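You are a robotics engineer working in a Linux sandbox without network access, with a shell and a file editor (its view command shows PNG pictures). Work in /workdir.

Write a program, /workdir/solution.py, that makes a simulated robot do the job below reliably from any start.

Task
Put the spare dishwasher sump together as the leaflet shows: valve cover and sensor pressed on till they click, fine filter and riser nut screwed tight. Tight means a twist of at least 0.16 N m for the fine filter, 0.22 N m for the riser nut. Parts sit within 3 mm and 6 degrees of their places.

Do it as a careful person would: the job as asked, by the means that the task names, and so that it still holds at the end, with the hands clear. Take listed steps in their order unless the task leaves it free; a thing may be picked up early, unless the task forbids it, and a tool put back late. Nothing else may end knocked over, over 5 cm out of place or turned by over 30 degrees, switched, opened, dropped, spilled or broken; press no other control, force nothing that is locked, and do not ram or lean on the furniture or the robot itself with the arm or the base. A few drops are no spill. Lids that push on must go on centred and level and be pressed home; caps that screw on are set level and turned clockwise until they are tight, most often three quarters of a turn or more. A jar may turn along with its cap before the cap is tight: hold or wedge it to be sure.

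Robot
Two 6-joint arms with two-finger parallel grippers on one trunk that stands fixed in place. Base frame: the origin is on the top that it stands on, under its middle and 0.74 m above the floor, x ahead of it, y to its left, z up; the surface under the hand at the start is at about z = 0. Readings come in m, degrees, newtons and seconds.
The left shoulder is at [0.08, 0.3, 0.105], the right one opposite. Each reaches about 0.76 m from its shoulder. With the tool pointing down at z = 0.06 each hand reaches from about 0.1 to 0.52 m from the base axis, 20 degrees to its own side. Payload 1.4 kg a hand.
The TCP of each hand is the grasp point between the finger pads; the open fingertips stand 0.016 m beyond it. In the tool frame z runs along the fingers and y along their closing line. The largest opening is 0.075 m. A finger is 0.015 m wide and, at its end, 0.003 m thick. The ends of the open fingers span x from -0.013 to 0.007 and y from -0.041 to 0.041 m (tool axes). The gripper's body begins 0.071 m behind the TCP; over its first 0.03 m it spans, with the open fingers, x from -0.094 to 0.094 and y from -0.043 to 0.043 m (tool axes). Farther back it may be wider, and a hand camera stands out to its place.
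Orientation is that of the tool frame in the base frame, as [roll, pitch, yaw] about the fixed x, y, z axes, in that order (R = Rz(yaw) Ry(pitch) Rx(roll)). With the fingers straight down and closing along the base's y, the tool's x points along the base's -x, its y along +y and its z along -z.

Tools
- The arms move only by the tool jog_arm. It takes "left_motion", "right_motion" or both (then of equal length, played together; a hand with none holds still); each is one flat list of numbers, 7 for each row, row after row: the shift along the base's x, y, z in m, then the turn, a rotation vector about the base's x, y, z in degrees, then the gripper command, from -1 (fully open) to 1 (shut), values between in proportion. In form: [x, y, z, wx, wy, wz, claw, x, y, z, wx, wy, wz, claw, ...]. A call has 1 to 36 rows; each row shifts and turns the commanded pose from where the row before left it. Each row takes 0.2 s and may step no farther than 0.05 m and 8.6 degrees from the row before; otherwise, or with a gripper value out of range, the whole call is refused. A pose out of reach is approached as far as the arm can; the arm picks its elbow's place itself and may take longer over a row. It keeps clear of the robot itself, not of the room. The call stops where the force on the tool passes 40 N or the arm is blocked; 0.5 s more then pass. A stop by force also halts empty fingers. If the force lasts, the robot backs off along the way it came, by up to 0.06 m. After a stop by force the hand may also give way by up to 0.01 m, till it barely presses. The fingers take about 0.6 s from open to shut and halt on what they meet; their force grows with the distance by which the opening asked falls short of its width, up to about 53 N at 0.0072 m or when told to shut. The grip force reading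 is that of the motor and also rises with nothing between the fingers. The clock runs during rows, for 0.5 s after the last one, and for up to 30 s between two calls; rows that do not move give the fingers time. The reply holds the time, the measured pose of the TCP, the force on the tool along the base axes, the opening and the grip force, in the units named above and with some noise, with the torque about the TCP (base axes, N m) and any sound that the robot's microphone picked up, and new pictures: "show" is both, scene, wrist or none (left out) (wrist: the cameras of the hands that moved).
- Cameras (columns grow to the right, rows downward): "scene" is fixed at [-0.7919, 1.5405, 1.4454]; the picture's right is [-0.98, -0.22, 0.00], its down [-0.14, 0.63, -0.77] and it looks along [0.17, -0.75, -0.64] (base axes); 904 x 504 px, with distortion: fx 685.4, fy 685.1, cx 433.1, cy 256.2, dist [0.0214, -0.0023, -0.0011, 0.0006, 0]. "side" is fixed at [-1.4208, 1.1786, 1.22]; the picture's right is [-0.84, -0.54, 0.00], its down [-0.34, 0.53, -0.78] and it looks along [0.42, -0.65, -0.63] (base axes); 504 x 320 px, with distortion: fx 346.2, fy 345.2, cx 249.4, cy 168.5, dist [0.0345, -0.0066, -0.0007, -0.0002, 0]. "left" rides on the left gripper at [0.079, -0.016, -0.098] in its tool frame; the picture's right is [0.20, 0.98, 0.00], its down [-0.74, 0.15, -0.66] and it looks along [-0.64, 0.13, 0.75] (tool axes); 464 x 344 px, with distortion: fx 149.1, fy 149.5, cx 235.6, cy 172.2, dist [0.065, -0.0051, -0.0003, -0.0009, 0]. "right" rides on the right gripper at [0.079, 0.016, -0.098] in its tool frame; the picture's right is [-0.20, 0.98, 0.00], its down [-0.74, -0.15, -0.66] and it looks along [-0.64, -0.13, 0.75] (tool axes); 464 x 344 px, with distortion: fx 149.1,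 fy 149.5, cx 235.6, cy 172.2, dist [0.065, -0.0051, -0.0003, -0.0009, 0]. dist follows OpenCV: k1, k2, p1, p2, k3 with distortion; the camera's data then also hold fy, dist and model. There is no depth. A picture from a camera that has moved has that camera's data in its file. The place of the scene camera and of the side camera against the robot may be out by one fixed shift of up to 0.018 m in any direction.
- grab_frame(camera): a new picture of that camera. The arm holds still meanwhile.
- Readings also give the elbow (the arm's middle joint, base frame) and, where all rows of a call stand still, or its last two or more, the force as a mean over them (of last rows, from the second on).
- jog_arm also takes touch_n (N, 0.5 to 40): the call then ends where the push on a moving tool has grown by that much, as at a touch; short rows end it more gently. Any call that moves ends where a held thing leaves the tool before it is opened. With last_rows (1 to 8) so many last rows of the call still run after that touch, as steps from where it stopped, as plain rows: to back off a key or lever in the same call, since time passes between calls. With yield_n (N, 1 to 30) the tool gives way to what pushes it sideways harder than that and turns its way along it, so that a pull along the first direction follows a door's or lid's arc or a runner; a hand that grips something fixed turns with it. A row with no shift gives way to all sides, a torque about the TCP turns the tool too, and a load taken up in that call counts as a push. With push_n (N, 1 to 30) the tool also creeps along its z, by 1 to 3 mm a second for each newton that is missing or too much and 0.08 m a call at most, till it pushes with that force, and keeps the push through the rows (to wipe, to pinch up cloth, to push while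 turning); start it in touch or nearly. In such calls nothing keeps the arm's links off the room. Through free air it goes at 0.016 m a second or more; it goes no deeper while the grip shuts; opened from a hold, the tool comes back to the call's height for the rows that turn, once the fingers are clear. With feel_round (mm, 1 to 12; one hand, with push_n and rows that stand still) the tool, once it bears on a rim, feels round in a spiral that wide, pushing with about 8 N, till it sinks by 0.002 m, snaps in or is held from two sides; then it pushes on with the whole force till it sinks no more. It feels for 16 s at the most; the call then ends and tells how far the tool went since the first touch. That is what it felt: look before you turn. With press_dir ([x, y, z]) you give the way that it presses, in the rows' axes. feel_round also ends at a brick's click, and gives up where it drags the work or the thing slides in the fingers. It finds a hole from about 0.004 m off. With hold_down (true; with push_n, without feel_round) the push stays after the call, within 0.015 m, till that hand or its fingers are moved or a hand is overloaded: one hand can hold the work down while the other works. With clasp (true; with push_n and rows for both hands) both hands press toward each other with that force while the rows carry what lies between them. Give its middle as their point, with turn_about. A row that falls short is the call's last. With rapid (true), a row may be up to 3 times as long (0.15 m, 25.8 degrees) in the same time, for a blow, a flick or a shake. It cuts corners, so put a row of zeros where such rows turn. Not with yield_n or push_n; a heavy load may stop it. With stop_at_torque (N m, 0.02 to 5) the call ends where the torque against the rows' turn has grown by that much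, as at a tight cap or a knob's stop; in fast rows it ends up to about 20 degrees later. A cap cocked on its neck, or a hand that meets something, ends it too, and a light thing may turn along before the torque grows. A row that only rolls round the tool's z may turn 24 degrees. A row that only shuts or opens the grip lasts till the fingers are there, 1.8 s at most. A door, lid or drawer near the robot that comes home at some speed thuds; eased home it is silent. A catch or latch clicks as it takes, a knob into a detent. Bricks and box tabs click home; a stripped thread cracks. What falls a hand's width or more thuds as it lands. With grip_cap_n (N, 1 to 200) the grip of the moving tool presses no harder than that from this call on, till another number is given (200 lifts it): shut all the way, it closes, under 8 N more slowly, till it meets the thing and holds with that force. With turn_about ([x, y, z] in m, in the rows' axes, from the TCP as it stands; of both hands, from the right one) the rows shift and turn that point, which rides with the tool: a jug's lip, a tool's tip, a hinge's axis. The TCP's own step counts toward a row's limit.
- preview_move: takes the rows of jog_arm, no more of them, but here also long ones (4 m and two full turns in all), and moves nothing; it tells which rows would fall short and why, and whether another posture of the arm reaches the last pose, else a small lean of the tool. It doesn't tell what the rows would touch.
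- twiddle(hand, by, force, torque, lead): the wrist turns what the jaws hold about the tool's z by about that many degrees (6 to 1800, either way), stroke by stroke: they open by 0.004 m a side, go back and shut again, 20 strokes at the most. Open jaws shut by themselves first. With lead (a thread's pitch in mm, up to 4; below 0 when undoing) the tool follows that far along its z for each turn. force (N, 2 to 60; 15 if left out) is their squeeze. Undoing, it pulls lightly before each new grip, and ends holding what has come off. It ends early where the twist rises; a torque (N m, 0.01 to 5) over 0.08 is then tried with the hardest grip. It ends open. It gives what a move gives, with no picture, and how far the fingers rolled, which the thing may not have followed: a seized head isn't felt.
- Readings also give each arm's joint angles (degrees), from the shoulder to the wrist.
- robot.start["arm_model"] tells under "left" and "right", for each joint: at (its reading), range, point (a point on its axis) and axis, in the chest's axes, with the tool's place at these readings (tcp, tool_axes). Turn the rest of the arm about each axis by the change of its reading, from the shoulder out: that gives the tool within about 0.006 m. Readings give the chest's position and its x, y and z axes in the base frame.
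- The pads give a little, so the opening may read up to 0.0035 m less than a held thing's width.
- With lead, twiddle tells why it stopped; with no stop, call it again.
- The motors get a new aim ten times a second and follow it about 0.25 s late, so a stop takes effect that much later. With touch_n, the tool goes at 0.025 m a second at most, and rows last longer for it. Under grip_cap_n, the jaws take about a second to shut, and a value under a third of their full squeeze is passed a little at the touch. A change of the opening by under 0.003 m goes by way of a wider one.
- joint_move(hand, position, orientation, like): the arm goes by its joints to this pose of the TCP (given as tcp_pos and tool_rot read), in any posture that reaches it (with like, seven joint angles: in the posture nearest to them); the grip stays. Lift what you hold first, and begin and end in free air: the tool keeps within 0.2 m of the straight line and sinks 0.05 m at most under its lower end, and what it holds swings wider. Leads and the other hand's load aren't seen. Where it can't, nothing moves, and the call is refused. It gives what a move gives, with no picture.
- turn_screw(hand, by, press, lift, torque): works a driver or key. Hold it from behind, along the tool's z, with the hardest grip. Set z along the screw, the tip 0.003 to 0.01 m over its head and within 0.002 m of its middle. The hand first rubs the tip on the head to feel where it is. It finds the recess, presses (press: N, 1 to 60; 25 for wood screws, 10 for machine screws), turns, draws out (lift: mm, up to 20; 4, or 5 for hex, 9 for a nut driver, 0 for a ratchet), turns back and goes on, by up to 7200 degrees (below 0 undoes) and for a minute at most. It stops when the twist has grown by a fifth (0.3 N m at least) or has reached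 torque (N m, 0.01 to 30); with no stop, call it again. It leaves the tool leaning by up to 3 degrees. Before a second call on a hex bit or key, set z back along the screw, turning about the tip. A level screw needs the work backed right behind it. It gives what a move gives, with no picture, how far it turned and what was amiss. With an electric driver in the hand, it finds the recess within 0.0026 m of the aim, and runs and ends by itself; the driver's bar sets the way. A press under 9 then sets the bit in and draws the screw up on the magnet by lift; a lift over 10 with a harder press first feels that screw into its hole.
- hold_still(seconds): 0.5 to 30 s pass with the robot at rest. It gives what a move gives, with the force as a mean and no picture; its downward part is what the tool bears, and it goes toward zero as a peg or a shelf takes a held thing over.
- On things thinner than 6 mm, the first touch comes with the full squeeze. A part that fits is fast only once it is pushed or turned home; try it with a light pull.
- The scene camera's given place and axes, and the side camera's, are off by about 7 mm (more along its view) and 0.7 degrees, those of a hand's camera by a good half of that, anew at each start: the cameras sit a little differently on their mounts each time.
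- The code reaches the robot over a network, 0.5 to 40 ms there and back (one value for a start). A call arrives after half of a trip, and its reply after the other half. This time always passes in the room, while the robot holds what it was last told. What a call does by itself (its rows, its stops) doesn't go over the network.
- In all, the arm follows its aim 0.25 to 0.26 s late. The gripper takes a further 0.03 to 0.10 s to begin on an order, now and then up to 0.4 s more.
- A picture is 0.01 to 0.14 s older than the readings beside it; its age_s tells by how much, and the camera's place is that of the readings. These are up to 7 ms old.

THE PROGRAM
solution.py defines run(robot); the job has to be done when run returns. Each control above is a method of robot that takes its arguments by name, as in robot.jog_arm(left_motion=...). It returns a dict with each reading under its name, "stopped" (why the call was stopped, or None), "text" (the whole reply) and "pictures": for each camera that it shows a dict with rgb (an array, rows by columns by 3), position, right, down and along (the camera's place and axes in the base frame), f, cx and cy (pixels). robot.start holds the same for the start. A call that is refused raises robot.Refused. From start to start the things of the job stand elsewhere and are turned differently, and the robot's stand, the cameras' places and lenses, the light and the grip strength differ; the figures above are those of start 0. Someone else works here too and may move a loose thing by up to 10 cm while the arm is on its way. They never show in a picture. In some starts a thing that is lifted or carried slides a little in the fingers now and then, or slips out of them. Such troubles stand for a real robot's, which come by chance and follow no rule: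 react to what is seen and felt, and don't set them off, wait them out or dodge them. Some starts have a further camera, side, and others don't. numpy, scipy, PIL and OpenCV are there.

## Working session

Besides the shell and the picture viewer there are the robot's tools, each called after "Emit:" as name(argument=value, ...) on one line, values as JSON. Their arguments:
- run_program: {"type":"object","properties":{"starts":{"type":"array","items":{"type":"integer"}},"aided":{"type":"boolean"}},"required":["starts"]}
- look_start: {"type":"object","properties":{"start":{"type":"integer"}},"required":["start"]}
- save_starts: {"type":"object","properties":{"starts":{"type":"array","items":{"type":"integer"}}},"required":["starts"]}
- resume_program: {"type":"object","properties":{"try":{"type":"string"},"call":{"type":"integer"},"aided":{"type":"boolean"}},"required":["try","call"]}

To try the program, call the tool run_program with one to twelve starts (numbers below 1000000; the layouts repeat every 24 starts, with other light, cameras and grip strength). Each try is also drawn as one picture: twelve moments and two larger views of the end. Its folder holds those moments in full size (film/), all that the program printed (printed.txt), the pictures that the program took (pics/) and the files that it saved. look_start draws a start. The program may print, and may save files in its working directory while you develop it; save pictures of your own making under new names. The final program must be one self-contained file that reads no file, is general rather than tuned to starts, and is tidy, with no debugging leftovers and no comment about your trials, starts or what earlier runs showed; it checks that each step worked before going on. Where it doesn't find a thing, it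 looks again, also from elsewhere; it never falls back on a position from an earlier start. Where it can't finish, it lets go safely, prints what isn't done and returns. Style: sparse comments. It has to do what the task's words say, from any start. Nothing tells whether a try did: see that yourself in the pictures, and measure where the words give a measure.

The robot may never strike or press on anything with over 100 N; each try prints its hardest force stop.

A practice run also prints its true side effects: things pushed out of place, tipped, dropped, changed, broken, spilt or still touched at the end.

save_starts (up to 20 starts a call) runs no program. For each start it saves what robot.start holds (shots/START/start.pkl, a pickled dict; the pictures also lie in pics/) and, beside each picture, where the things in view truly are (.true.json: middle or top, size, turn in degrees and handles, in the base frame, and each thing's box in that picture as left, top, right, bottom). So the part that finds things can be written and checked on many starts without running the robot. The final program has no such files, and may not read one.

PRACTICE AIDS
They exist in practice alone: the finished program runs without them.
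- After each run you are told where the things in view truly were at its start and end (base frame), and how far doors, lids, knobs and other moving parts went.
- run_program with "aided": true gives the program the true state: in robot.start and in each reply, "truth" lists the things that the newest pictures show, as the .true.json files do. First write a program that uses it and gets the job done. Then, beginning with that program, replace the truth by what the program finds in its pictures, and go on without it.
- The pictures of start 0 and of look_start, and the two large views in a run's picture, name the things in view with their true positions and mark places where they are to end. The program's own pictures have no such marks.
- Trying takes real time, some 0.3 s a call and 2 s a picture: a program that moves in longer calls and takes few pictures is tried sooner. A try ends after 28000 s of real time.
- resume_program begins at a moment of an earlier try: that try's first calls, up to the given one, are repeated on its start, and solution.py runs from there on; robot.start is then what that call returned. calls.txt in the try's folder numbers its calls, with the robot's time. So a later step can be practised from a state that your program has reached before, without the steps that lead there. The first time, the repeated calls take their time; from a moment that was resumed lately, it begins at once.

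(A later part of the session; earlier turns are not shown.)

```bash
cd /workdir && wc -l src/* && cat mk.sh && cat src/70_job.py
```

```text
  118 src/00_base.py
  119 src/10_linkage.py
  174 src/15_shapes.py
   84 src/17_parts.py
  104 src/20_view.py
   91 src/30_calibrate.py
   92 src/35_fit.py
   90 src/36_find.py
  224 src/40_robot.py
  195 src/50_scene.py
  237 src/60_handling.py
  228 src/70_job.py
 1756 total
#!/bin/bash
# mk.sh [run@call ...] : dev build of the whole program, able to resume from these states
python3 build.py exp_common.py exp_run.py
L=""; for x in "$@"; do f=/workdir/runs/${x%@*}/state_${x#*@}.pkl; [ -f $f ] || echo MISSING $f; L="$L'$f',"; done
sed -i "s#^RESUME=None#RESUME=[$L]#" solution.py
python3 -m py_compile solution.py
PITCH = 0.003
RAISED = np.eye(6)[2]


class Job(Handler):
    """Puts the parts in their places and makes them fast."""

    def peck(self, arm, rim):
        """Dips the held part at this pose on a rim, and round it, till it goes in."""
        hand = rim @ inv(arm.held)
        self.glide(arm, frame(UP * 0.004) @ hand)
        self.settle(arm, frame(UP * 0.004) @ hand)
        depth = offset(arm.pose, hand)[2] - 0.005
        moves = np.outer([0.4 * depth, 0.75 * depth, depth], RAISED)
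        spiral = [0.0003 * np.sqrt(k) * np.array([np.cos(2.4 * k), np.sin(2.4 * k), 0, 0, 0, 0]) for k in range(45)]
        for here, there in zip(spiral, spiral[1:]):
            self.wiggle(arm, moves)
            miss = offset(arm.pose @ arm.held, rim)
            note('peck', 1000 * miss, arm.force)
            deeper = 0.003 * (0.0008 < miss[2] < 0.0028)
            if deeper:
                self.wiggle(arm, [-deeper * RAISED])
                note('more', 1000 * offset(arm.pose @ arm.held, rim), arm.force)
            if offset(arm.pose @ arm.held, rim)[2] > 0.0028:
                return
            aside = 0.7 * (miss + here) * (1 - RAISED) + there - here
            moves = aside + np.outer(deeper + np.array([0.006, 0.01, 0.01, 0.006, 0.003, 0]), RAISED)
        raise Trouble("it does not go in")

    def put_in(self, part, way):
        arm, goal = way.arm, inv(self.sump) @ way.hand @ inv(way.hold)

        def at(height, sump):
            return sump @ frame(UP * (height - goal[2, 3])) @ goal

        # the plate would hide the sump from right over it
        aside = frame(-0.07 * (part is self.plate) * self.sump[:3, 0])
        self.approach(arm, aside @ at(part.entry + 0.008, self.sump) @ inv(arm.held), way.q)
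        views = self.inspect(arm, part)
        if not views:
            raise Trouble("it has shifted in the fingers")
        sump = self.sump_in(views, part.shape.at(arm.pose @ arm.held))
        if part is self.plate:
            self.glide(arm, at(part.entry + 0.008, sump) @ inv(arm.held))
        for rim in part.rims:
            self.peck(arm, at(rim, sump))
        hand = sump @ goal @ inv(arm.held)
        draw = (sump @ goal)[:3, :3] @ part.draw * [1, 1, 0]
        if not part.clicks:
            self.settle(arm, frame(UP * 0.007 - 0.4 * draw) @ hand)
            self.lower(arm, frame(-UP * 0.001 - 0.4 * draw) @ hand)
            note('in', 1000 * offset(hand, arm.pose), arm.force)
        if draw.any():
            drawn = frame(-UP * 0.0005 + draw) @ hand
            self.glide(arm, drawn)
            note('draw', 1000 * offset(hand, arm.pose), arm.force)
            self.wiggle(arm, [offset(drawn, arm.pose) * [0.7, 0.7, 0, 0, 0, 0]])
        self.release(arm, part)
        self.rise(arm, 0.03)
        self.perch(part, self.snap(arm))

    def press(self, part, force):
        """Presses the part with the fingertips, and tells whether they got down to where its top belongs."""
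        ring = part is self.seal
        homes, width = part.spins(self.sump @ part.home), 0.024 if ring else part.width / 3
        tips, rise = hand_pose(UP * (part.shape.height + TIP)), part.pose[2, 3] - homes[0, 2, 3] + 0.008 + 0.005 * ring
        askew = 20 * ring * np.abs(homes[:, :3, 0] @ part.pose[:3, 2])
        way = min(self.ways(part, homes, tips[None], rise, askew, width), key=lambda way: way.cost)
        arm, above = way.arm, frame(UP * rise) @ way.hand
        if way.cost == np.inf:
            raise Trouble(f"no hand can press the {part.name}")
        arm.opening = width
        self.approach(arm, above, way.q)
        self.settle(arm, above)
        home = self.lower(arm, way.hand) < 0.003
        if force:
            self.jog({arm: arm.still(5)}, push_n=force)
        note('press', 1000 * offset(way.hand, arm.pose), arm.force, self.heard)
        self.glide(arm, frame(UP * 0.025) @ above)
        self.perch(part, self.snap(arm))
        return home

    def arc(self, part):
        """The arm, and the longest clockwise row of postures, that can turn the part in its place."""
        holds = np.array([flat((0, 0, 0), -yaw) for yaw in rad(np.arange(0, 360, 10))]) @ part.holds([0])[0]
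        ways, runs = self.ways(part, (self.sump @ part.home)[None], holds), []
        for ring in (ways[:len(holds)], ways[len(holds):]):
            for first in range(len(ring)):
                run = []
                for way in (ring + ring)[first:first + 13]:
                    if way.cost > 3 or run and np.abs(way.q - run[-1].q).max() > 0.6:
                        break
                    run.append(way)
                runs.append(run)
        return max(runs, key=lambda run: len(run) - sum(way.cost for way in run) / 4)

    def screw(self, part):
        """Turns the part clockwise, stroke by stroke, till a fresh grip meets the torque at once."""
        arc = self.arc(part)
        if len(arc) < 4:
            raise Trouble(f"no hand can turn the {part.name}")
        arm, hands, path = arc[0].arm, np.array([way.hand for way in arc]), np.array([way.q for way in arc])
        level, total, firm = self.lack(part)[2], 0.0, False
        arm.opening = part.width + PLAY
        self.approach(arm, frame(UP * (level + 0.022)) @ hands[0], path[0])
        while total < 6:
            start = frame(UP * (max(level - 0.002, 0) + 0.002)) @ hands
            path = arm.solve(start, path)[0]
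            if total == 0 and self.lower(arm, start[0]) > 0.005:
                raise Trouble("the fingers do not get round it")
            self.settle(arm, start[0])
            self.grasp(arm, 60)
            rows = arm.rows(path, 0.2, int(2.5 * len(path)) - 2)
            rows[:, 2] -= 0.002 / len(rows)
            w = arm.width
            stop = self.jog({arm: rows}, stop_at_torque=part.torque + 0.08) or ""
            turned = wrap(hand_yaw(hands[0]) - hand_yaw(arm.pose)) / (2 * np.pi)
            note('stroke', w, round(360 * turned), 1000 * offset(start[0], arm.pose)[:3], arm.force, 100 * arm.torque, stop[:40], self.heard)
            self.spread(arm, part.width + PLAY)
            level, total = level - PITCH * turned, total + max(turned, 0.1)
            if "torque" in stop and firm and turned < 0.06:
                break
            firm = "torque" in stop
            self.follow(arm, path[int(np.argmin(np.abs(path - arm.q).max(1)))::-1])
        self.rise(arm, 0.03)
        self.perch(part, self.snap(arm))
        return total < 6

    def lack(self, part):
        """How far the part is shifted, raised and tilted from its place."""
        place = inv(self.sump @ part.home) @ part.pose
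        return np.r_[place[:3, 3], np.arccos(np.clip(place[2, 2], -1, 1))]

    def seated(self, part):
        x, y, rise, tilt = self.lack(part)
        level = tilt < 33 * part.leeway or isinstance(part.shape, Ball)
        return np.hypot(x, y) < 0.0028 and -0.006 < rise < part.leeway and level

    def engaged(self, part):
        x, y, rise, tilt = self.lack(part)
        highest = part.entry - part.home[2, 3] - 0.002
        return np.hypot(x, y) < 0.008 and -0.006 < rise < highest and tilt < (0.13 if part.torque else 0.6)

    def fasten(self, part):
        """Makes the part fast in its place, and tells whether it now sits as it should."""
        if part.torque:
            return self.screw(part) and self.seated(part)
        if part.clicks:
            for force in (12, 17, 24):
                self.press(part, force)
                if "snap" in self.heard or not self.engaged(part):
                    break
        elif part is self.seal:
            return any(self.engaged(part) and self.press(part, 0) and self.seated(part) for _ in range(3))
        return self.seated(part)

    def advance(self, part):
        """Takes the next step with the part, and tells whether it is fitted."""
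        if self.seated(part) or self.engaged(part):
            if self.fasten(part):
                return True
            if part.torque:
                raise Trouble("it does not screw home")
        plan, self.heard = None if self.covered(part) else self.plan(part), ""
        if plan is None:
            self.extract(part)
        elif self.pick(part, plan[0]):
            _, put, final = plan
            self.inspect(put.arm, part)
            (self.put_in if final else self.set_down)(part, put)
        return False

    def let_go(self, part):
        """Empties both hands and lifts them; tells where the part was last."""
        point = self.sump[:3, 3] if part.pose is None else part.middle
        for arm in self.arms:
            if arm.held is not None:
                self.jog({arm: arm.still(4)})
                point = arm.pose[:3, 3]
                if arm.width > 0.002:
                    self.lay_aside(arm, part)
                    return None
                arm.held = arm.load = None
            if arm.opening == 0:
                self.spread(arm, arm.width + 0.009)
        return point

    def recover(self, part):
        point = self.let_go(part)
        self.find_sump()
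        if point is not None:
            self.find(part, point)

    def install(self, part):
        troubles, astray = 0, part.pose is None
        for _ in range(20):
            try:
                if astray:
                    self.recover(part)
                astray, part.done = False, self.advance(part)
            except Trouble as trouble:
                print(f"{part.name}: {trouble}")
                note('TROUBLE', part.name, trouble)
                troubles, astray = troubles + 1, True
                self.setbacks.append(self.aim)
            if part.done:
                return
            if troubles > 5:
                break
        self.let_go(part)
        raise Trouble(f"the {part.name} could not be fitted")


def run(robot):
    job = Job(robot)
    try:
        job.survey()
        for part in job.parts:
            job.install(part)
    except (Trouble, robot.Refused) as trouble:
        print(f"Stopped: {trouble}")
    for arm in job.arms:
        try:
            job.park(arm)
        except (Trouble, robot.Refused) as trouble:
            print(f"The {arm.side} arm is not parked: {trouble}")
    left = [part.name for part in job.parts if not part.done]
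    print("Not done: " + ", ".join(left) if left else "The sump is assembled.")
```

```bash
cd /workdir && cat src/60_handling.py
```

```text
Way = namedtuple("Way", "cost arm hold hand q opening")
HOVER, PLAY = 0.032, 0.012
SHALLOW, RIGHTING = np.r_[-35:36:7], np.r_[-57:-44:3, 45:58:3]
STEEP = np.r_[-147:-134:3, -126:-53:12, 54:127:12, 135:148:3]


class Handler(Scene):
    """Plans grasps and moves parts about."""

    def ways(self, part, poses, holds, lift=HOVER, extra=0.0, opening=None):
        """For each arm and hold, the easiest way to have the part in one of these poses."""
        hands = poses[:, None] @ holds
        solids = nearby([s for s in self.obstacles(part) if s not in self.cloths], poses[0, :3, 3], 0.3)
        width = part.width if holds[0, 2, 2] < -np.cos(rad(TOPPLED)) else 2 * part.shape.radius
        ways, opening = [], min(OPEN, opening or width + PLAY)
        for arm in self.arms:
            q, found = arm.solve(hands)
            found &= arm.slack(q) > rad(3)
            cost = np.full(found.shape, np.inf)
            if found.any():
                above, reached = arm.reach(frame(UP * lift) @ hands[found], q[found])
                gaps = self.gaps(arm, np.array([q[found], above]), solids, opening).min(0)
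                soft = self.gaps(arm, q[found], self.cloths, opening)
                lean = norm(offset(arm.true(above), hands[found])[:, 3:], axis=1)
                strain = np.exp(-arm.slack(q[found]) / 0.1) + 8 * lean + 2 * (1 + hands[found][:, 2, 2])
                crowding = 0.05 * (np.exp(-gaps / 0.005) + np.exp(-np.maximum(soft, -0.012) / 0.008)).sum(1)
                for failed in (pose for owner, pose in self.setbacks if owner is arm):
                    apart = offset(failed, arm.true(above))
                    strain += (norm(apart[:, :3], axis=1) < 0.02) * (0.3 + (norm(apart[:, 3:], axis=1) < 0.4))
                cost[found] = np.where(reached & (gaps.min(1) > 0.0003) & (lean < 0.25), strain + crowding, np.inf)
            cost += np.reshape(extra, (-1, 1))
            ways += [Way(cost[i, j], arm, holds[j], hands[i, j], q[i, j], opening) for j, i in enumerate(cost.argmin(0))]
        return ways

    def homeward(self, part):
        """The holds with which the part can be put in its place, and the ways to do so."""
        holds = part.holds(SHALLOW if isinstance(part.shape, Ball) else [0])
        homes = part.spins(self.sump @ part.home) @ part.drop
        ways = self.ways(part, homes, holds, part.entry + 0.008 - homes[0, 2, 3])
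        # the wrist needs play to straighten what it holds
        return holds, [way if way.q[3] < way.arm.limits[3, 1] - rad(7.5) else way._replace(cost=np.inf) for way in ways]

    def clearings(self, part, near):
        """Level spots with room for the part and a hand, the handiest for both arms first."""
        if part is self.plate:
            return [pose[:3, 3] + UP * 0.014 for pose in self.trays.values() if pose is not None][::-1]
        points = lattice((0.12, -0.5), (0.42, 0.5), 0.02, 0.007).reshape(-1, 3)
        standing = [solid for solid in self.obstacles(part) if isinstance(solid, Heap) or solid.top > 0.005]
        room = gap(standing, points) - part.shape.radius
        reach = np.max([norm(points - arm.foot, axis=1) for arm in self.arms], 0)
        merit = np.minimum(room, 0.04) - 0.5 * np.maximum(reach - 0.37, 0) - 0.02 * norm(points - near, axis=1)
        spots = []
        for i in np.argsort(-merit):
            if room[i] > 0.015 and len(spots) < 8 and all(norm(points[i] - spot) > 0.04 for spot in spots):
                spots.append(np.r_[points[i, :2], self.floor(points[i])])
        return spots

    def stopover(self, part, rest, tilts, onward):
        """Ways to pick the part and to set it down, resting thus, where the onward step is easy."""
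        holds, options = part.holds(tilts), []
        picks = self.ways(part, part.spins(part.pose), holds)
        leans = range(-18, 19, 3) if abs(part.tilt - rest) > TOPPLED else [0]
        for spot in self.clearings(part, part.middle) if min(pick.cost for pick in picks) < np.inf else []:
            poses, extra = [], []
            for yaw, tilt in product(rad(range(0, 360, 15)), {rest, -rest}):
                if yaw == 0 or part.folds <= 2 or rest:
                    cost = onward(part.laid(spot, yaw, tipped(tilt)))
                poses += [part.laid(spot, yaw, tipped(tilt + lean)) for lean in leans]
                extra += [cost + 0.3 * abs(lean) for lean in leans]
            pair = cheapest(picks, self.ways(part, np.array(poses), holds, extra=extra))
            if price(pair) < np.inf:
                options.append([way._replace(hold=inv(part.pose) @ pair[0].hand) for way in pair])
            if len(options) > 2:
                break
        return min(options, key=price, default=None)

    def plan(self, part):
        """Ways to pick the part and to put it down, and whether that is at its place or a stopover."""
        holds, homes = self.homeward(part)

        def direct(pose):
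            return cheapest(self.ways(part, part.spins(pose), holds), homes)

        def fitting(pose):
            return price(direct(pose))

        def righting(pose):
            return min(way.cost for way in self.ways(part, part.spins(pose), part.holds(RIGHTING)))

        pair = None
        if part.tilt < TOPPLED:
            if fitting(part.pose) < np.inf:
                return *direct(part.pose), True
            pair = self.stopover(part, 0, SHALLOW, fitting)
        elif len(part.rests) > 1:
            pair = self.stopover(part, 0, RIGHTING, fitting) or self.stopover(part, part.rests[1], STEEP, righting)
        return pair and (*pair, False)

    def pick(self, part, way, slide=np.zeros(3)):
        """Takes the part this way, coming in and going out by the slide; tells whether it was still there."""
        arm, part.pose = way.arm, way.hand @ inv(way.hold)
        arm.opening = way.opening
        self.approach(arm, frame(slide + UP * HOVER) @ way.hand, way.q)
        seen = fit(part.shape, part.pose, self.snap(arm), [0.004, 0.004, 0.0003, 0.002, 0.002, 0.03],
                   (6, 3, 1.5), self.screens(part.middle, part))
        note('hover', part.name, round(seen.share, 2), 1000 * offset(part.pose, seen.pose))
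        if seen.share > 0.35:
            part.pose = seen.pose
        elif norm(part.middle - part.unseen_at) > 0.005:
            part.unseen_at = part.middle
            self.find(part, part.middle)
            return False
        hand = part.pose @ way.hold
        self.glide(arm, frame(slide) @ backed(hand, 0.014))
        self.settle(arm, frame(slide) @ backed(hand, 0.014))
        self.lower(arm, frame(slide) @ hand)
        note('down', 1000 * offset(arm.pose, hand))
        if offset(hand, arm.pose)[2] < 0.007 and slide.any():
            self.glide(arm, hand, 0.025)
        self.settle(arm, hand)
        if offset(hand, arm.pose)[2] > 0.005:
            raise Trouble("the fingers came down on something")
        height = arm.pose[2, 3]
        self.grasp(arm, part.squeeze)
        note('grip', arm.width, self.reply[arm.side + '_grip_force'], 1000 * offset(arm.pose, hand))
        if norm(offset(hand, arm.pose)[:2]) > 0.007:
            raise Trouble("the fingers caught something else")
        # a hand that rises as it shuts may or may not take the part along
        held = inv(arm.pose) @ frame(UP * max(0, arm.pose[2, 3] - height) / 2) @ part.pose
        held[1, 3] -= (held @ way.hold)[1, 3]
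        arm.stance, wedged = part.pose[:3, :3], self.wedged(part)
        self.take(arm, part, held)
        if wedged and not slide.any():
            note('wedged')
            self.wiggle(arm, [(0, 0, 0.0006 * k, 0, 0, 0.18 * np.sin(k * np.pi / 4)) for k in range(1, 21)])
        if slide.any() and self.glide(arm, frame(slide + UP * 0.003) @ hand, 0.03) or self.rise(arm, HOVER):
            raise Trouble("it did not come along")
        return True

    def wedged(self, part):
        """Whether the part stands against something that might come up with it unless it is twisted out."""
        flank = carry(part.pose, part.shape.skin) + 0.003 * UP
        return part.tilt < 20 and part not in (self.seal, self.plate) and gap(self.things(part), flank).min() < 0.001

    def grasp(self, arm, force):
        opening = arm.opening
        self.squeeze(arm, force)
        if not max(0.003, opening - PLAY - 0.0045) < arm.width < opening - 0.002:
            raise Trouble("the fingers missed it")

    def take(self, arm, part, held):
        part.pose, arm.held = None, held
        arm.load = np.c_[carry(held, part.shape.skin), 0 * part.shape.skin[:, 0]]

    def inspect(self, arm, part):
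        """Notes how the part sits in the fingers, in which it may have slid; returns the view if it shows there."""
        views = self.snap(arm)
        fits = [fit(part.shape, frame(-UP * slide) @ arm.pose @ arm.held, views, [0.0015, 0.001, 0.001, 0.04, 0.06, 0.03],
                    (4, 2, 1.5), about=arm.pose @ frame(UP * (TIP - part.depth))) for slide in (0, -0.003, 0.003, 0.006, 0.009)]
        seen = max(fits, key=lambda seen: seen.odds + 7 * (seen is fits[0]))
        note('inhand', round(seen.share, 2), 1000 * offset(arm.held, inv(arm.pose) @ seen.pose), arm.width, slid(self, arm, part, seen.pose))
        if seen.share > 0.3 and arm.width > 0.4 * part.width:
            self.take(arm, part, inv(arm.pose) @ seen.pose)
            return views

    def release(self, arm, part):
        part.pose, arm.held, arm.load = arm.pose @ arm.held, None, None
        self.spread(arm, arm.width + 0.009)

    def set_down(self, part, way):
        arm, pose = way.arm, way.hand @ inv(way.hold)
        self.approach(arm, frame(UP * HOVER) @ way.hand, way.q)
        self.inspect(arm, part)
        hand = pose @ inv(arm.held)
        if self.gaps(arm, arm.solve(hand, way.q)[0], [TABLE]).min() < 0:
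            hand = frame((pose - way.hand @ arm.held)[:3, 3]) @ way.hand
        self.glide(arm, frame(UP * 0.012) @ hand)
        early = self.lower(arm, frame(-UP * 0.0015) @ hand) > 0.004
        note('setdown', 1000 * offset(hand, arm.pose), part.name, tru(self, part.name))
        self.release(arm, part)
        self.rise(arm, HOVER)
        if part.tilt < 3 and arm.stance[2, 2] > 0.99 and not early:
            part.pose = self.rested(part, part.pose)
        else:
            self.find(part, part.middle)

    def lay_aside(self, arm, part):
        """Sets the held part down as it lay before, wherever there is room for it."""
        for spot in self.clearings(part, arm.pose[:3, 3]):
            yaws, lifts = np.transpose(list(product(rad(range(0, 360, 15)), (0, 0.003, 0.008))))
            poses = np.array([part.laid(spot + UP * lift, yaw, arm.stance) for yaw, lift in zip(yaws, lifts)])
            way = self.ways(part, poses, inv(arm.held)[None], HOVER, 2000 * lifts, arm.width + PLAY)[self.arms.index(arm)]
            if way.cost < np.inf:
                return self.set_down(part, way)
        raise Trouble(f"there is no room to set the {part.name} down")

    def covered(self, part):
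        """Whether a cloth may hang over the part."""
        rim = carry(part.pose, part.shape.skin) * [1, 1, 0] + UP * ((part.pose @ part.grip)[2, 3] + 0.01)
        return part is not self.plate and gap(self.cloths, rim).min() < 0.003

    def extract(self, part):
        """Takes the part out of a tight spot by any grip that fits, and lays it aside."""
        skin, covered, options = carry(part.pose, part.shape.skin), self.covered(part), []
        levels = [max(skin[:, 2].min() + 0.0025, part.middle[2] - 0.004)]
        if part.tilt < 20 and part.shape.height > 0.03 or part.tilt > 25 and part is self.seal:
            levels.append(skin[:, 2].max() - 0.009)
        for yaw, play, level in product(heading(part.pose) + rad(range(0, 360, 15)), (0.005, 0.011), levels):
            (ahead, side, _), gripped = rot(UP * yaw).T, skin[skin[:, 2] > level]
            width, before, after = (np.ptp(gripped @ rot(UP * (yaw + turn))[:, 1]) for turn in (0, -0.1, 0.1))
            if width + play > OPEN:
                continue
            tip = (gripped @ ahead).mean() * ahead + ((gripped @ side).max() - width / 2) * side + UP * (level + 0.004)
            holds = inv(part.pose) @ [hand_pose(tip, yaw, pitch) @ frame(UP * (0.004 - TIP)) for pitch in rad([0, -20, 20])]
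            extra = 0.003 / play + max(0, 4 * (abs(after - before) + 2 * width - before - after) / width)
            ends = self.ways(part, part.pose[None], holds, extra=extra, opening=width + play)
            if not covered:
                options += [(way.cost, way, np.zeros(3)) for way in ends]
            for slide in np.outer([-0.03, -0.018, 0.018, 0.03] * bool(covered), ahead):
                gain = (gap(self.cloths, skin + slide) - gap(self.cloths, skin)).mean() / norm(slide)
                if gain > 0.3 and gap(self.things(part), skin + slide + UP * 0.002).min() > 0.001:
                    starts = self.ways(part, (frame(slide) @ part.pose)[None], holds, opening=width + play)
                    options += [(end.cost + 2 * start.cost - 4 * gain, end, slide) for start, end in zip(starts, ends)]
        cost, way, slide = min(options, key=lambda option: option[0], default=(np.inf, None, None))
        if cost == np.inf:
            raise Trouble("no hand can take it from where it lies")
        note('extract', cost, way.opening, deg(hand_yaw(way.hand)), slide * 1000)
        if self.pick(part, way, slide):
            self.lay_aside(way.arm, part)


def price(pair):
    return pair[0].cost + pair[1].cost


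def cheapest(picks, puts):
    return min(zip(picks, puts), key=price)
```

```bash
cd /workdir && cat src/40_robot.py && cat src/50_scene.py
```

```text
OPEN = 0.075
CRUISE = 0.135
CLUTTER = Solid((-100, 1000), (-1000, 1000), (0, 68))
DETOURS = np.random.default_rng(0).normal(0, [0.25, 0.3, 0.3, 0.3, 0.15, 0.7], (40, 6)) * np.linspace(0, 1.3, 40)[:, None]


class Arm(Linkage):
    def __init__(self, start, side):
        super().__init__(start, side)
        self.cast = colour_cast(start["pictures"][side])
        self.opening, self.held, self.load, self.stance = OPEN, None, None, None
        self.note(start)

    def note(self, reply):
        self.q, self.width = self.angles(reply), reply[self.side + "_grip_width"]
        self.force = np.array(reply[self.side + "_contact_force"])
        self.torque = np.array(reply[self.side + "_wrist_torque"])

    @property
    def pose(self):
        return self.true(self.q)

    def line(self, goal, q=None):
        """Joint angles along the straight way to this pose."""
        q = self.q if q is None else q
        start = self.true(q)
        way = offset(start, goal)
        path = [q]
        for share in np.linspace(0, 1, 2 + int(max(norm(way[:3]) / 0.012, norm(way[3:]) / 0.15)))[1:]:
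            q, found = self.reach(nudged(start, share * way), q)
            if not found:
                break
            path.append(q)

    def pace(self, path, speed):
        """How many rows it takes up to each point of the path."""
        poses = self.chain(path)[0]
        steps = offset(poses[:-1], poses[1:])
        effort = np.maximum(norm(steps[:, :3], axis=1) / (0.2 * speed), norm(steps[:, 3:], axis=1) / rad(7.5))
        return np.r_[0, np.cumsum(effort + 1e-6)]

    def rows(self, path, speed, count=None):
        path = np.vstack([self.q, path])
        pace = self.pace(path, speed)
        count = count or int(pace[-1]) + 1
        steps = np.minimum(1, 0.3 + 0.35 * np.minimum(np.arange(count + 2), np.arange(count + 2)[::-1]))
        steps = steps if count > 2 else np.ones(count)
        at = np.r_[0, np.cumsum(steps)] * pace[-1] / steps.sum()
        return self.steps(np.transpose([np.interp(at, pace, joint) for joint in path.T]))

    def steps(self, path):
        """One row from each of these postures to the next."""
        poses = self.chain(path)[0]
        moves = offset(poses[:-1], poses[1:])
        return np.c_[moves[:, :3], deg(moves[:, 3:]), np.full(len(moves), 1 - 2 * self.opening / OPEN)]

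    def still(self, count=1):
        return np.tile([0, 0, 0, 0, 0, 0, 1 - 2 * self.opening / OPEN], (count, 1))


class Rig:
    """The two arms: moves that keep clear of what is known to stand about, and pictures."""

    def __init__(self, robot):
        self.robot, self.reply, self.heard, self.aim, self.setbacks = robot, robot.start, "", None, []
        self.arms = [Arm(robot.start, side) for side in ("left", "right")]
        self.furniture = [drum(45, (0, 900))] + [Solid((20, 100), (-105, 105), (0, 8)).at(frame(arm.foot * [0, 1, 0]))
                                                 for arm in self.arms]

    def other(self, arm):
        return self.arms[arm is self.arms[0]]

    def jog(self, motions, **options):
        for first in range(0, max(map(len, motions.values())), 36):
            calls = {arm.side + "_motion": rows[first:first + 36].ravel().tolist() for arm, rows in motions.items()}
            self.reply = self.robot.jog_arm(**calls, **options)
            self.heard += self.reply.get("heard") or ""
            for arm in self.arms:
                arm.note(self.reply)
            if self.reply["stopped"] and not options: note('STOP', self.reply["stopped"])
            if "would meet" in self.reply["text"]:
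                raise NoWay("an arm would have met the robot itself")
            if "left the tool" in self.reply["text"]:
                raise Trouble("it has slipped out of the fingers")
            if self.reply["stopped"]:
                break
        return self.reply["stopped"]

    def follow(self, arm, path, speed=0.2, **options):
        return self.jog({arm: arm.rows(path, speed)}, **options)

    def glide(self, arm, goal, speed=0.06, **options):
        return self.follow(arm, arm.line(goal), speed, **options)

    def wiggle(self, arm, offsets, **options):
        """Takes the tool through these offsets from where it is, a row each."""
        poses = np.array([arm.pose] + [nudged(arm.pose, x) for x in offsets])
        return self.jog({arm: arm.steps(arm.solve(poses, arm.q)[0])}, **options)

    def settle(self, arm, goal):
        """Edges the tool on until the soft joints have brought it to the goal."""
        for _ in range(4):
            miss = offset(arm.pose, goal)
            if norm(miss[:2]) < 0.0007 and abs(miss[2]) < 0.001 and norm(miss[3:]) < 0.01 or arm.force[2] > 4:
                break
            self.glide(arm, goal)

    def lower(self, arm, goal):
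        """Takes the tool down to the goal or onto what it meets; the joints' friction alone does not end it."""
        for _ in range(4):
            height, touched = arm.pose[2, 3], self.glide(arm, goal, touch_n=7)
            if not touched or height - arm.pose[2, 3] < 0.0008:
                break
        if offset(goal, arm.pose)[2] > 0.015 and not touched:
            raise NoWay(f"the {arm.side} arm does not get down there")
        return offset(goal, arm.pose)[2]

    def rise(self, arm, height):
        return self.glide(arm, backed(arm.pose, height), 0.08)

    def spread(self, arm, opening):
        arm.opening = min(opening, OPEN)
        self.jog({arm: arm.still(2)})

    def squeeze(self, arm, force):
        arm.opening = 0.0
        self.jog({arm: arm.still(2)}, grip_cap_n=force)

    def snap(self, *arms):
        self.jog({arm: arm.still() for arm in arms}, show="wrist")
        return [View(arm, self.arms, self.reply) for arm in arms]

    def obstacles(self):
        return self.furniture

    def gaps(self, arm, q, solids, width=None, load=None):
        """How far each bit of the arm stays from these solids, and from the robot's own bases and links."""
        middles, radii = arm.body(q, arm.width if width is None else width, load)
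        hand = middles[..., 10:, :]
        bases = [drum(68, (0, 150)).at(frame(a.foot)) for a in self.arms]
        own = norm(hand[..., :15, None, :] - middles[..., None, :5, :], axis=-1).min(-1) - radii[10:25] - 0.04
        return np.concatenate([gap(solids + bases, hand) - radii[10:], own,
                               gap(solids + [drum(78, (0, 900))], middles[..., 2:10, :]) - radii[2:10]], -1)

    def room(self, arm, q, solids):
        other = self.other(arm)
        (middles, radii), (balls, sizes) = arm.body(q, arm.width), other.body(other.q, other.width)
        apart = norm(middles[..., :25, None, :] - balls[:25], axis=-1) - radii[:25, None] - sizes[:25] - 0.01
        return np.minimum(self.gaps(arm, q, solids, load=arm.load).min(-1), apart.min((-1, -2)))

    def route(self, arm, goal):
        """Joint angles from here to the goal: straight if that is free, else up, across and down."""
        straight, solids = np.linspace(arm.q, goal, 12), self.obstacles()
        room = self.room(arm, straight, solids)
        if np.abs(goal - arm.q).max() < 0.12 and room.min() > min(0.01, room[0], room[-1]) - 0.001:
            return straight
        best, enough = (-1, None), np.clip(min(room[0], room[-1]) - 0.002, 0.006, 0.012)
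        fading = np.clip(np.linspace(1.2, -4, 28), 0, 1)
        heights = 0, CRUISE - 0.03, CRUISE, CRUISE + 0.03, CRUISE + 0.07
        for bends, height in [*product([DETOURS[:1]], heights), *product([DETOURS], heights[2:])]:
            up, down = (arm.line(frame(UP * max(0, height - T[2, 3])) @ T, q) for q in (arm.q, goal) for T in [arm.true(q)])
            vias = np.clip((up[-1] + down[-1]) / 2 + bends, *(arm.limits + rad([3, -3])).T)
            across = np.hstack([np.linspace(a, b, 14, axis=1) for a, b in ((up[-1], vias), (vias, down[-1]))])
            room, over = self.room(arm, across, solids), self.gaps(arm, across, [CLUTTER], load=arm.load).min(-1)
            room = (room + np.maximum(0.004 - room[0, [0, -1]], 0) @ [fading, fading[::-1]]).min(1)
            merit = np.minimum(room, 0.015) + 0.3 * np.minimum(over, 0.012).mean(1) - 0.003 * norm(bends, axis=1)
            i = np.argmax(merit - 2 * (room < 0.002))
            if room[i] >= 0.002 and merit[i] > best[0]:
                best = merit[i], np.vstack([up, across[i], down[::-1]])
            if min(room[i], over[i].min()) > enough:
                return np.vstack([up, across[i], down[::-1]])
        if best[1] is None:
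            raise NoWay(f"the {arm.side} arm finds no free way")
        return best[1]

    def travel(self, arm, goal):
        if self.follow(arm, self.route(arm, goal), 0.2 if arm.load is None else 0.13):
            raise Trouble(f"the {arm.side} arm met something on its way")
        if np.abs(goal - arm.q).max() > 0.2:
            raise NoWay(f"the {arm.side} arm does not get there")

    def park(self, arm):
        spots = np.array([hand_pose(arm.foot + [0.17 * np.cos(a), 0.17 * np.sin(a), 0.2], a, 0.4)
                          for a in arm.sign * rad([30, 15, 0, -15, -30])])
        q, found = arm.reach(spots)
        goal = q[np.argmax(np.minimum(self.room(arm, q, self.obstacles()), 0.03) - ~found)]
        if np.abs(goal - arm.q).max() > 0.05:
            self.travel(arm, goal)

    def claim(self, arm, goal):
        """Takes the arm there, after the other has made way."""
        self.park(self.other(arm))
        self.travel(arm, goal)

    def approach(self, arm, pose, near):
        goal, found = arm.reach(pose, near)
        self.aim = arm, pose
        if not found:
            raise NoWay(f"the {arm.side} arm does not reach")
        self.claim(arm, goal)

    def viewpoints(self, point, count=2, height=0.125, screens=()):
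        """Free postures from which the point shows well, from sides as different as can be."""
        options = []
        for arm in self.arms:
            goals = np.array([hand_pose((*point[:2] + ahead * np.array([np.cos(yaw), np.sin(yaw)]), height), yaw)
                              for yaw in rad(np.arange(0, 360, 20)) for ahead in (0.05, 0.0, -0.06, -0.13)])
            q, found = arm.reach(goals)
            found &= self.gaps(arm, q, self.obstacles(), OPEN).min(-1) > 0.016
            for angles, camera in zip(q[found], arm.true(q[found]) @ arm.mount):
                sight = point - camera[:3, 3]
                x, y, z = sight @ camera[:3, :3]
                if z > 0 and abs(x) < z and -0.9 * z < y < -0.15 * z:
                    blocked = hidden(screens, point[None], camera[:3, 3], 0.003)[0]
                    options.append([norm(sight) + 0.1 * norm(camera[:2, 2]) + 0.2 * blocked, unit(sight), arm, angles])
        chosen = []
        while options and len(chosen) < count:
            options.sort(key=lambda option: -option[0])
            _, sight, arm, angles = options.pop()
            chosen.append((arm, angles))
            for option in options:
                option[0] += 0.1 * max(0, 1 - norm(option[1] - sight) / 0.6)
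        return chosen
# Poses of the left hand (place, yaw, pitch, roll) that show the bench and bend every joint; the right one mirrors them.
SURVEY = [((0.3, 0.21, 0.135), -20, 0, 0), ((0.31, 0.2, 0.135), 70, 0, 0), ((0.22, 0.19, 0.15), 55, 0, 0),
          ((0.21, 0.225, 0.13), -10, 0, -28), ((0.25, 0.17, 0.17), -35, 28, 0), ((0.2, 0.2, 0.125), -35, 0, 28),
          ((0.18, 0.15, 0.105), -55, 0, 0), ((0.22, 0.19, 0.15), -135, 0, 0), ((0.3, 0.2, 0.135), -110, -25, 0)]
TABLE = Solid((-2000, 2000), (-2000, 2000), (-100, 0))
ON_TABLE = [0.004, 0.004, 0.0007, 0.003, 0.003, 0.03]


class Scene(Rig):
    """What stands where on the bench, as the hand cameras have seen it."""

    def __init__(self, robot):
        super().__init__(robot)
        self.parts = parts()
        self.seal, self.plate = self.parts[0], self.parts[4]
        self.sump, self.walls, self.cloths, self.trays = None, [], [], {}
        self.views = [View(arm, self.arms, robot.start) for arm in self.arms]

    def things(self, *but):
        solids = [] if self.sump is None else SUMP.at(self.sump)
        for shape, pose in [*self.trays.items()] + [(p.shape, p.pose) for p in self.parts if p not in but]:
            solids += [] if pose is None else shape.at(pose)
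        return solids

    def obstacles(self, *but):
        return self.furniture + self.walls + self.cloths + self.things(*but) + [TABLE]

    def screens(self, point, *but):
        return nearby(self.things(*but) + self.cloths, point, 0.15)

    def tour(self, stops):
        """Takes a picture from each of these postures that can be reached."""
        views = []
        for arm in self.arms[::-1]:
            postures = [q for owner, q in stops if owner is arm]
            while postures:
                q = postures.pop(int(np.argmin([np.abs(q - arm.q).max() for q in postures])))
                with suppress(NoWay):
                    self.claim(arm, q)
                    views += self.snap(arm)
        return views

    def sweep(self):
        x, y = self.sump[:2, 3]
        places = (-0.16, -0.36), (0.06, -0.33), (-0.15, -0.15), (0.08, -0.15), (0, 0), (-0.1, 0.25), (0.06, 0.25)
        return self.tour([stop for dx, dy in places for stop in self.viewpoints(np.array([x + dx, y + dy, 0.01]))])

    def survey(self):
        for (x, y, z), yaw, pitch, roll in SURVEY:
            goals = {a: hand_pose((x, a.sign * y, z), *rad([a.sign * yaw, pitch, a.sign * roll])) for a in self.arms}
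            paths = {arm: np.linspace(arm.q, arm.reach(goal)[0], 20) for arm, goal in goals.items()}
            count = max(int(arm.pace(path, 0.2)[-1]) + 1 for arm, path in paths.items())
            if self.jog({arm: arm.rows(path, 0.2, count) for arm, path in paths.items()}):
                raise Trouble("an arm met something while looking round")
            self.views += self.snap(*self.arms)
        calibrate(self.arms, self.views, True)
        self.sump = fit(SUMP, search(SUMP, self.views), self.views[4:], ON_TABLE).pose
        self.walls = [walls(self.views, self.things())]
        self.views += self.sweep()
        calibrate(self.arms, self.views, False)
        self.chart(self.views)
        if any(part.pose is None for part in self.parts):
            self.take_stock(self.sweep())

    def chart(self, views):
        """Places everything that these views show."""
        self.sump = fit(SUMP, self.sump, closest(views, self.sump[:3, 3] + 0.05 * UP, count=10), ON_TABLE).pose
        self.trays = {shape: tray(views, paint) for paint, shape in TRAYS}
        self.walls, self.cloths = [walls(views, self.things())], [cloth(views, paint) for paint in CLOTHS.values()]
        self.take_stock(views)

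    def take_stock(self, views):
        """Looks in these views for the loose parts that are missing, or no longer where they were."""
        for part in sorted(self.parts, key=lambda part: -part.shape.radius):
            if not part.done and (part.pose is None or self.gone(part, views)):
                self.spot(part, views)
                if part.pose is not None and self.gone(part, views):
                    part.pose = None

    def gone(self, part, views):
        """Whether the last of these views that shows the part's place well shows nothing of it there."""
        screens, skin = self.screens(part.middle, part), carry(part.pose, part.shape.skin)
        clear = [view for view in views if norm(view.eye - part.middle) < 0.35 and view.shows(skin, screens).mean() > 0.7]
        return bool(clear) and part is not self.plate and painted(part, part.pose, clear[-1:], screens) < 0.1

    def find_sump(self):
        """Looks where the sump is now; what is fitted goes with it."""
        places = {part: inv(self.sump) @ part.pose for part in self.parts if part.done}

        def match(pose):
            pose = flat(pose[:3, 3] * [1, 1, 0], heading(self.sump) + wrap(heading(pose) - heading(self.sump), np.pi))
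            screens = [solid for part, place in places.items() for solid in part.shape.at(pose @ place)]
            return fit(SUMP, pose, closest(views, pose[:3, 3] + 0.05 * UP, count=10), ON_TABLE, screens=screens)

        views = self.tour(self.viewpoints(self.sump[:3, 3] + 0.05 * UP, height=0.14))
        seen = match(self.sump)
        if seen.share < 0.5:
            views += self.sweep()
            guesses = self.sump, search(SUMP, views), search(self.plate.shape, views, self.plate.home[2, 3])
            seen = max(map(match, guesses), key=lambda seen: seen.share)
        note('find_sump', round(seen.share, 2), 1000 * offset(self.sump, seen.pose))
        if seen.share < 0.35:
            raise Trouble("the sump is nowhere to be seen")
        self.sump = seen.pose
        for part, place in places.items():
            part.pose = self.sump @ place

    def find(self, part, point):
        """Looks for the part round this point, then all over the bench."""
        part.pose, place = None, carry(self.sump @ part.home, UP * part.shape.height / 2)
        views = self.tour(self.viewpoints(point, 3, screens=self.screens(point)))
        if part is not self.plate and norm((point - place)[:2]) < 0.05:
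            with suppress(Trouble):
                self.perch(part, closest(views, place, count=1), 0.58)
        self.take_stock(views)
        if any(other.pose is None for other in self.parts):
            self.take_stock(views + self.sweep())
        note('find', part.name, None if part.pose is None else (1000 * part.middle, part.tilt))
        if part.pose is None:
            raise Trouble(f"the {part.name} is nowhere to be seen")

    def sump_in(self, views, screens=()):
        """Where the sump is as the hand that took these views sees it."""
        screens = [*screens] + [solid for part in self.parts if part.pose is not None for solid in part.shape.at(part.pose)]
        seen = fit(SUMP, self.sump, views, ON_TABLE, (4, 2, 1.5), screens)
        note('sump', round(seen.share, 2), 1000 * offset(self.sump, seen.pose))
        if seen.share < 0.4:
            raise Trouble("the sump is not where it was")
        return seen.pose

    def perch(self, part, views, least=0.45):
        """Sets how high and how level the part sits at its place."""
        sump = self.sump_in(views)
        home, screens = sump @ part.home, self.screens(sump[:3, 3], part)
        fits = [fit(part.shape, frame(UP * z) @ home, views, [0.0007, 0.0007, 0.002] + [0.015 + 4 * z] * 3, (4, 2, 1.5), screens)
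                for z in np.arange(0, part.entry - part.home[2, 3], 0.003)[:11]]
        seen = max(fits, key=lambda seen: seen.share - 10 * seen.pose[2, 3])
        note('place', part.name, round(seen.share, 2), 1000 * offset(home, seen.pose), tru(self, part.name),
             part is self.plate or round(painted(part, seen.pose, views, screens), 2))
        if seen.share < least or part.paint is not PLAIN and painted(part, seen.pose, views, screens) < 0.45:
            raise Trouble("it is not at its place")
        part.pose = self.sump @ inv(sump) @ seen.pose

    def floor(self, P):
        """The height of what a thing at these points would rest on."""
        heights = [0 * P[..., 0]]
        for shape, pose in [*self.trays.items(), (SUMP, self.sump), (self.plate.shape, self.plate.pose)]:
            if pose is not None:
                base = shape.solids[0].at(pose)
                heights.append(base.top * (base.gap(P * [1, 1, 0] + UP * base.pose[2, 3]) < 0.0005))
        return np.max(heights, 0)

    def rested(self, part, pose):
        """The pose put flat on the table or tray, if it is nearly so."""
        lowest = carry(pose, part.shape.skin)[:, 2].min()
        floor, tilt = self.floor(pose[:3, 3]), np.arccos(np.clip(pose[2, 2], -1, 1))
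        if abs(wrap(tilt, np.pi)) < 0.15 and part is not self.plate:
            pose = nudged(pose, np.r_[0, 0, 0, cross(pose[:3, 2], UP) * np.sign(pose[2, 2])])
            lowest = carry(pose, part.shape.skin)[:, 2].min()
        return frame(UP * (floor - lowest)) @ pose if lowest < floor + 0.0035 and part is not self.plate else pose

    def spot(self, part, views):
        """Sets the part's pose from these views, or to None."""
        colourless = part.paint[0] == PLAIN[0]
        part.pose, best = None, 0.0
        if part is self.plate:
            for pose in (search(part.shape, views, height) for height in (0.016, 0.072)):
                screens = self.screens(pose[:3, 3])
                found = fit(part.shape, pose, closest(views, pose[:3, 3] + 0.02 * UP, screens, 8),
                            [0.005, 0.005, 0.006, 0.06, 0.06, 0.04], (6, 4, 2, 1.5), screens)
                if found.share > 0.55:
                    part.pose = found.pose
                    break
            return
        grid, known = lattice(*BENCH, 0.003), self.walls + [drum(60, (0, 900)), Solid((-900, 0), (-900, 900), (0, 900))]
        grid[..., 2] = self.floor(grid)
        known += [heap for paint, heap in zip(CLOTHS, self.cloths) if paint is part.paint]
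        if colourless:
            known += self.things() + [Solid((-62, 62), (-92, 92), (0, 200)).at(self.sump)]
            known += [Solid((-200, 50), (-115, 115), (0, 200)).at(frame(arm.foot)) for arm in self.arms]
            known += [] if self.plate.pose is None else [Solid((-57, 57), (-87, 87), (-30, 90)).at(self.plate.pose)]
        leaning = (25, 55) + (125, 155) * (180 in part.rests)
        for lift, leeway, tilts, doubt in ((0, 0.001, part.rests, 0), (0.01, 0.005, part.rests, 0.04),
                                           (0.006, 0.006, leaning, 0.08), (0.025, 0.006, part.rests, 0.1)):
            for point in blobs(part, views, grid + UP * lift, known)[:2 if tilts is leaning else 4]:
                screens = self.screens(point, part)
                near = closest(views, point + UP * part.shape.height, screens)
                found = stance(part, point, near, screens, leeway, tilts)
                free = gap(known, carry(found.pose, UP * part.shape.height / 2)) > 0.004
                note('spot', part.name, lift, 1000 * point, round(found.share, 2), round(painted(part, found.pose, near, screens), 2), found.pose[2, 2])
                margin = found.share - doubt - (0.55 if colourless else 0.45)
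                if margin > best and free and painted(part, found.pose, near, screens) > 0.35:
                    part.pose, best = self.rested(part, found.pose), margin
                if best > 0.07:
                    return
```

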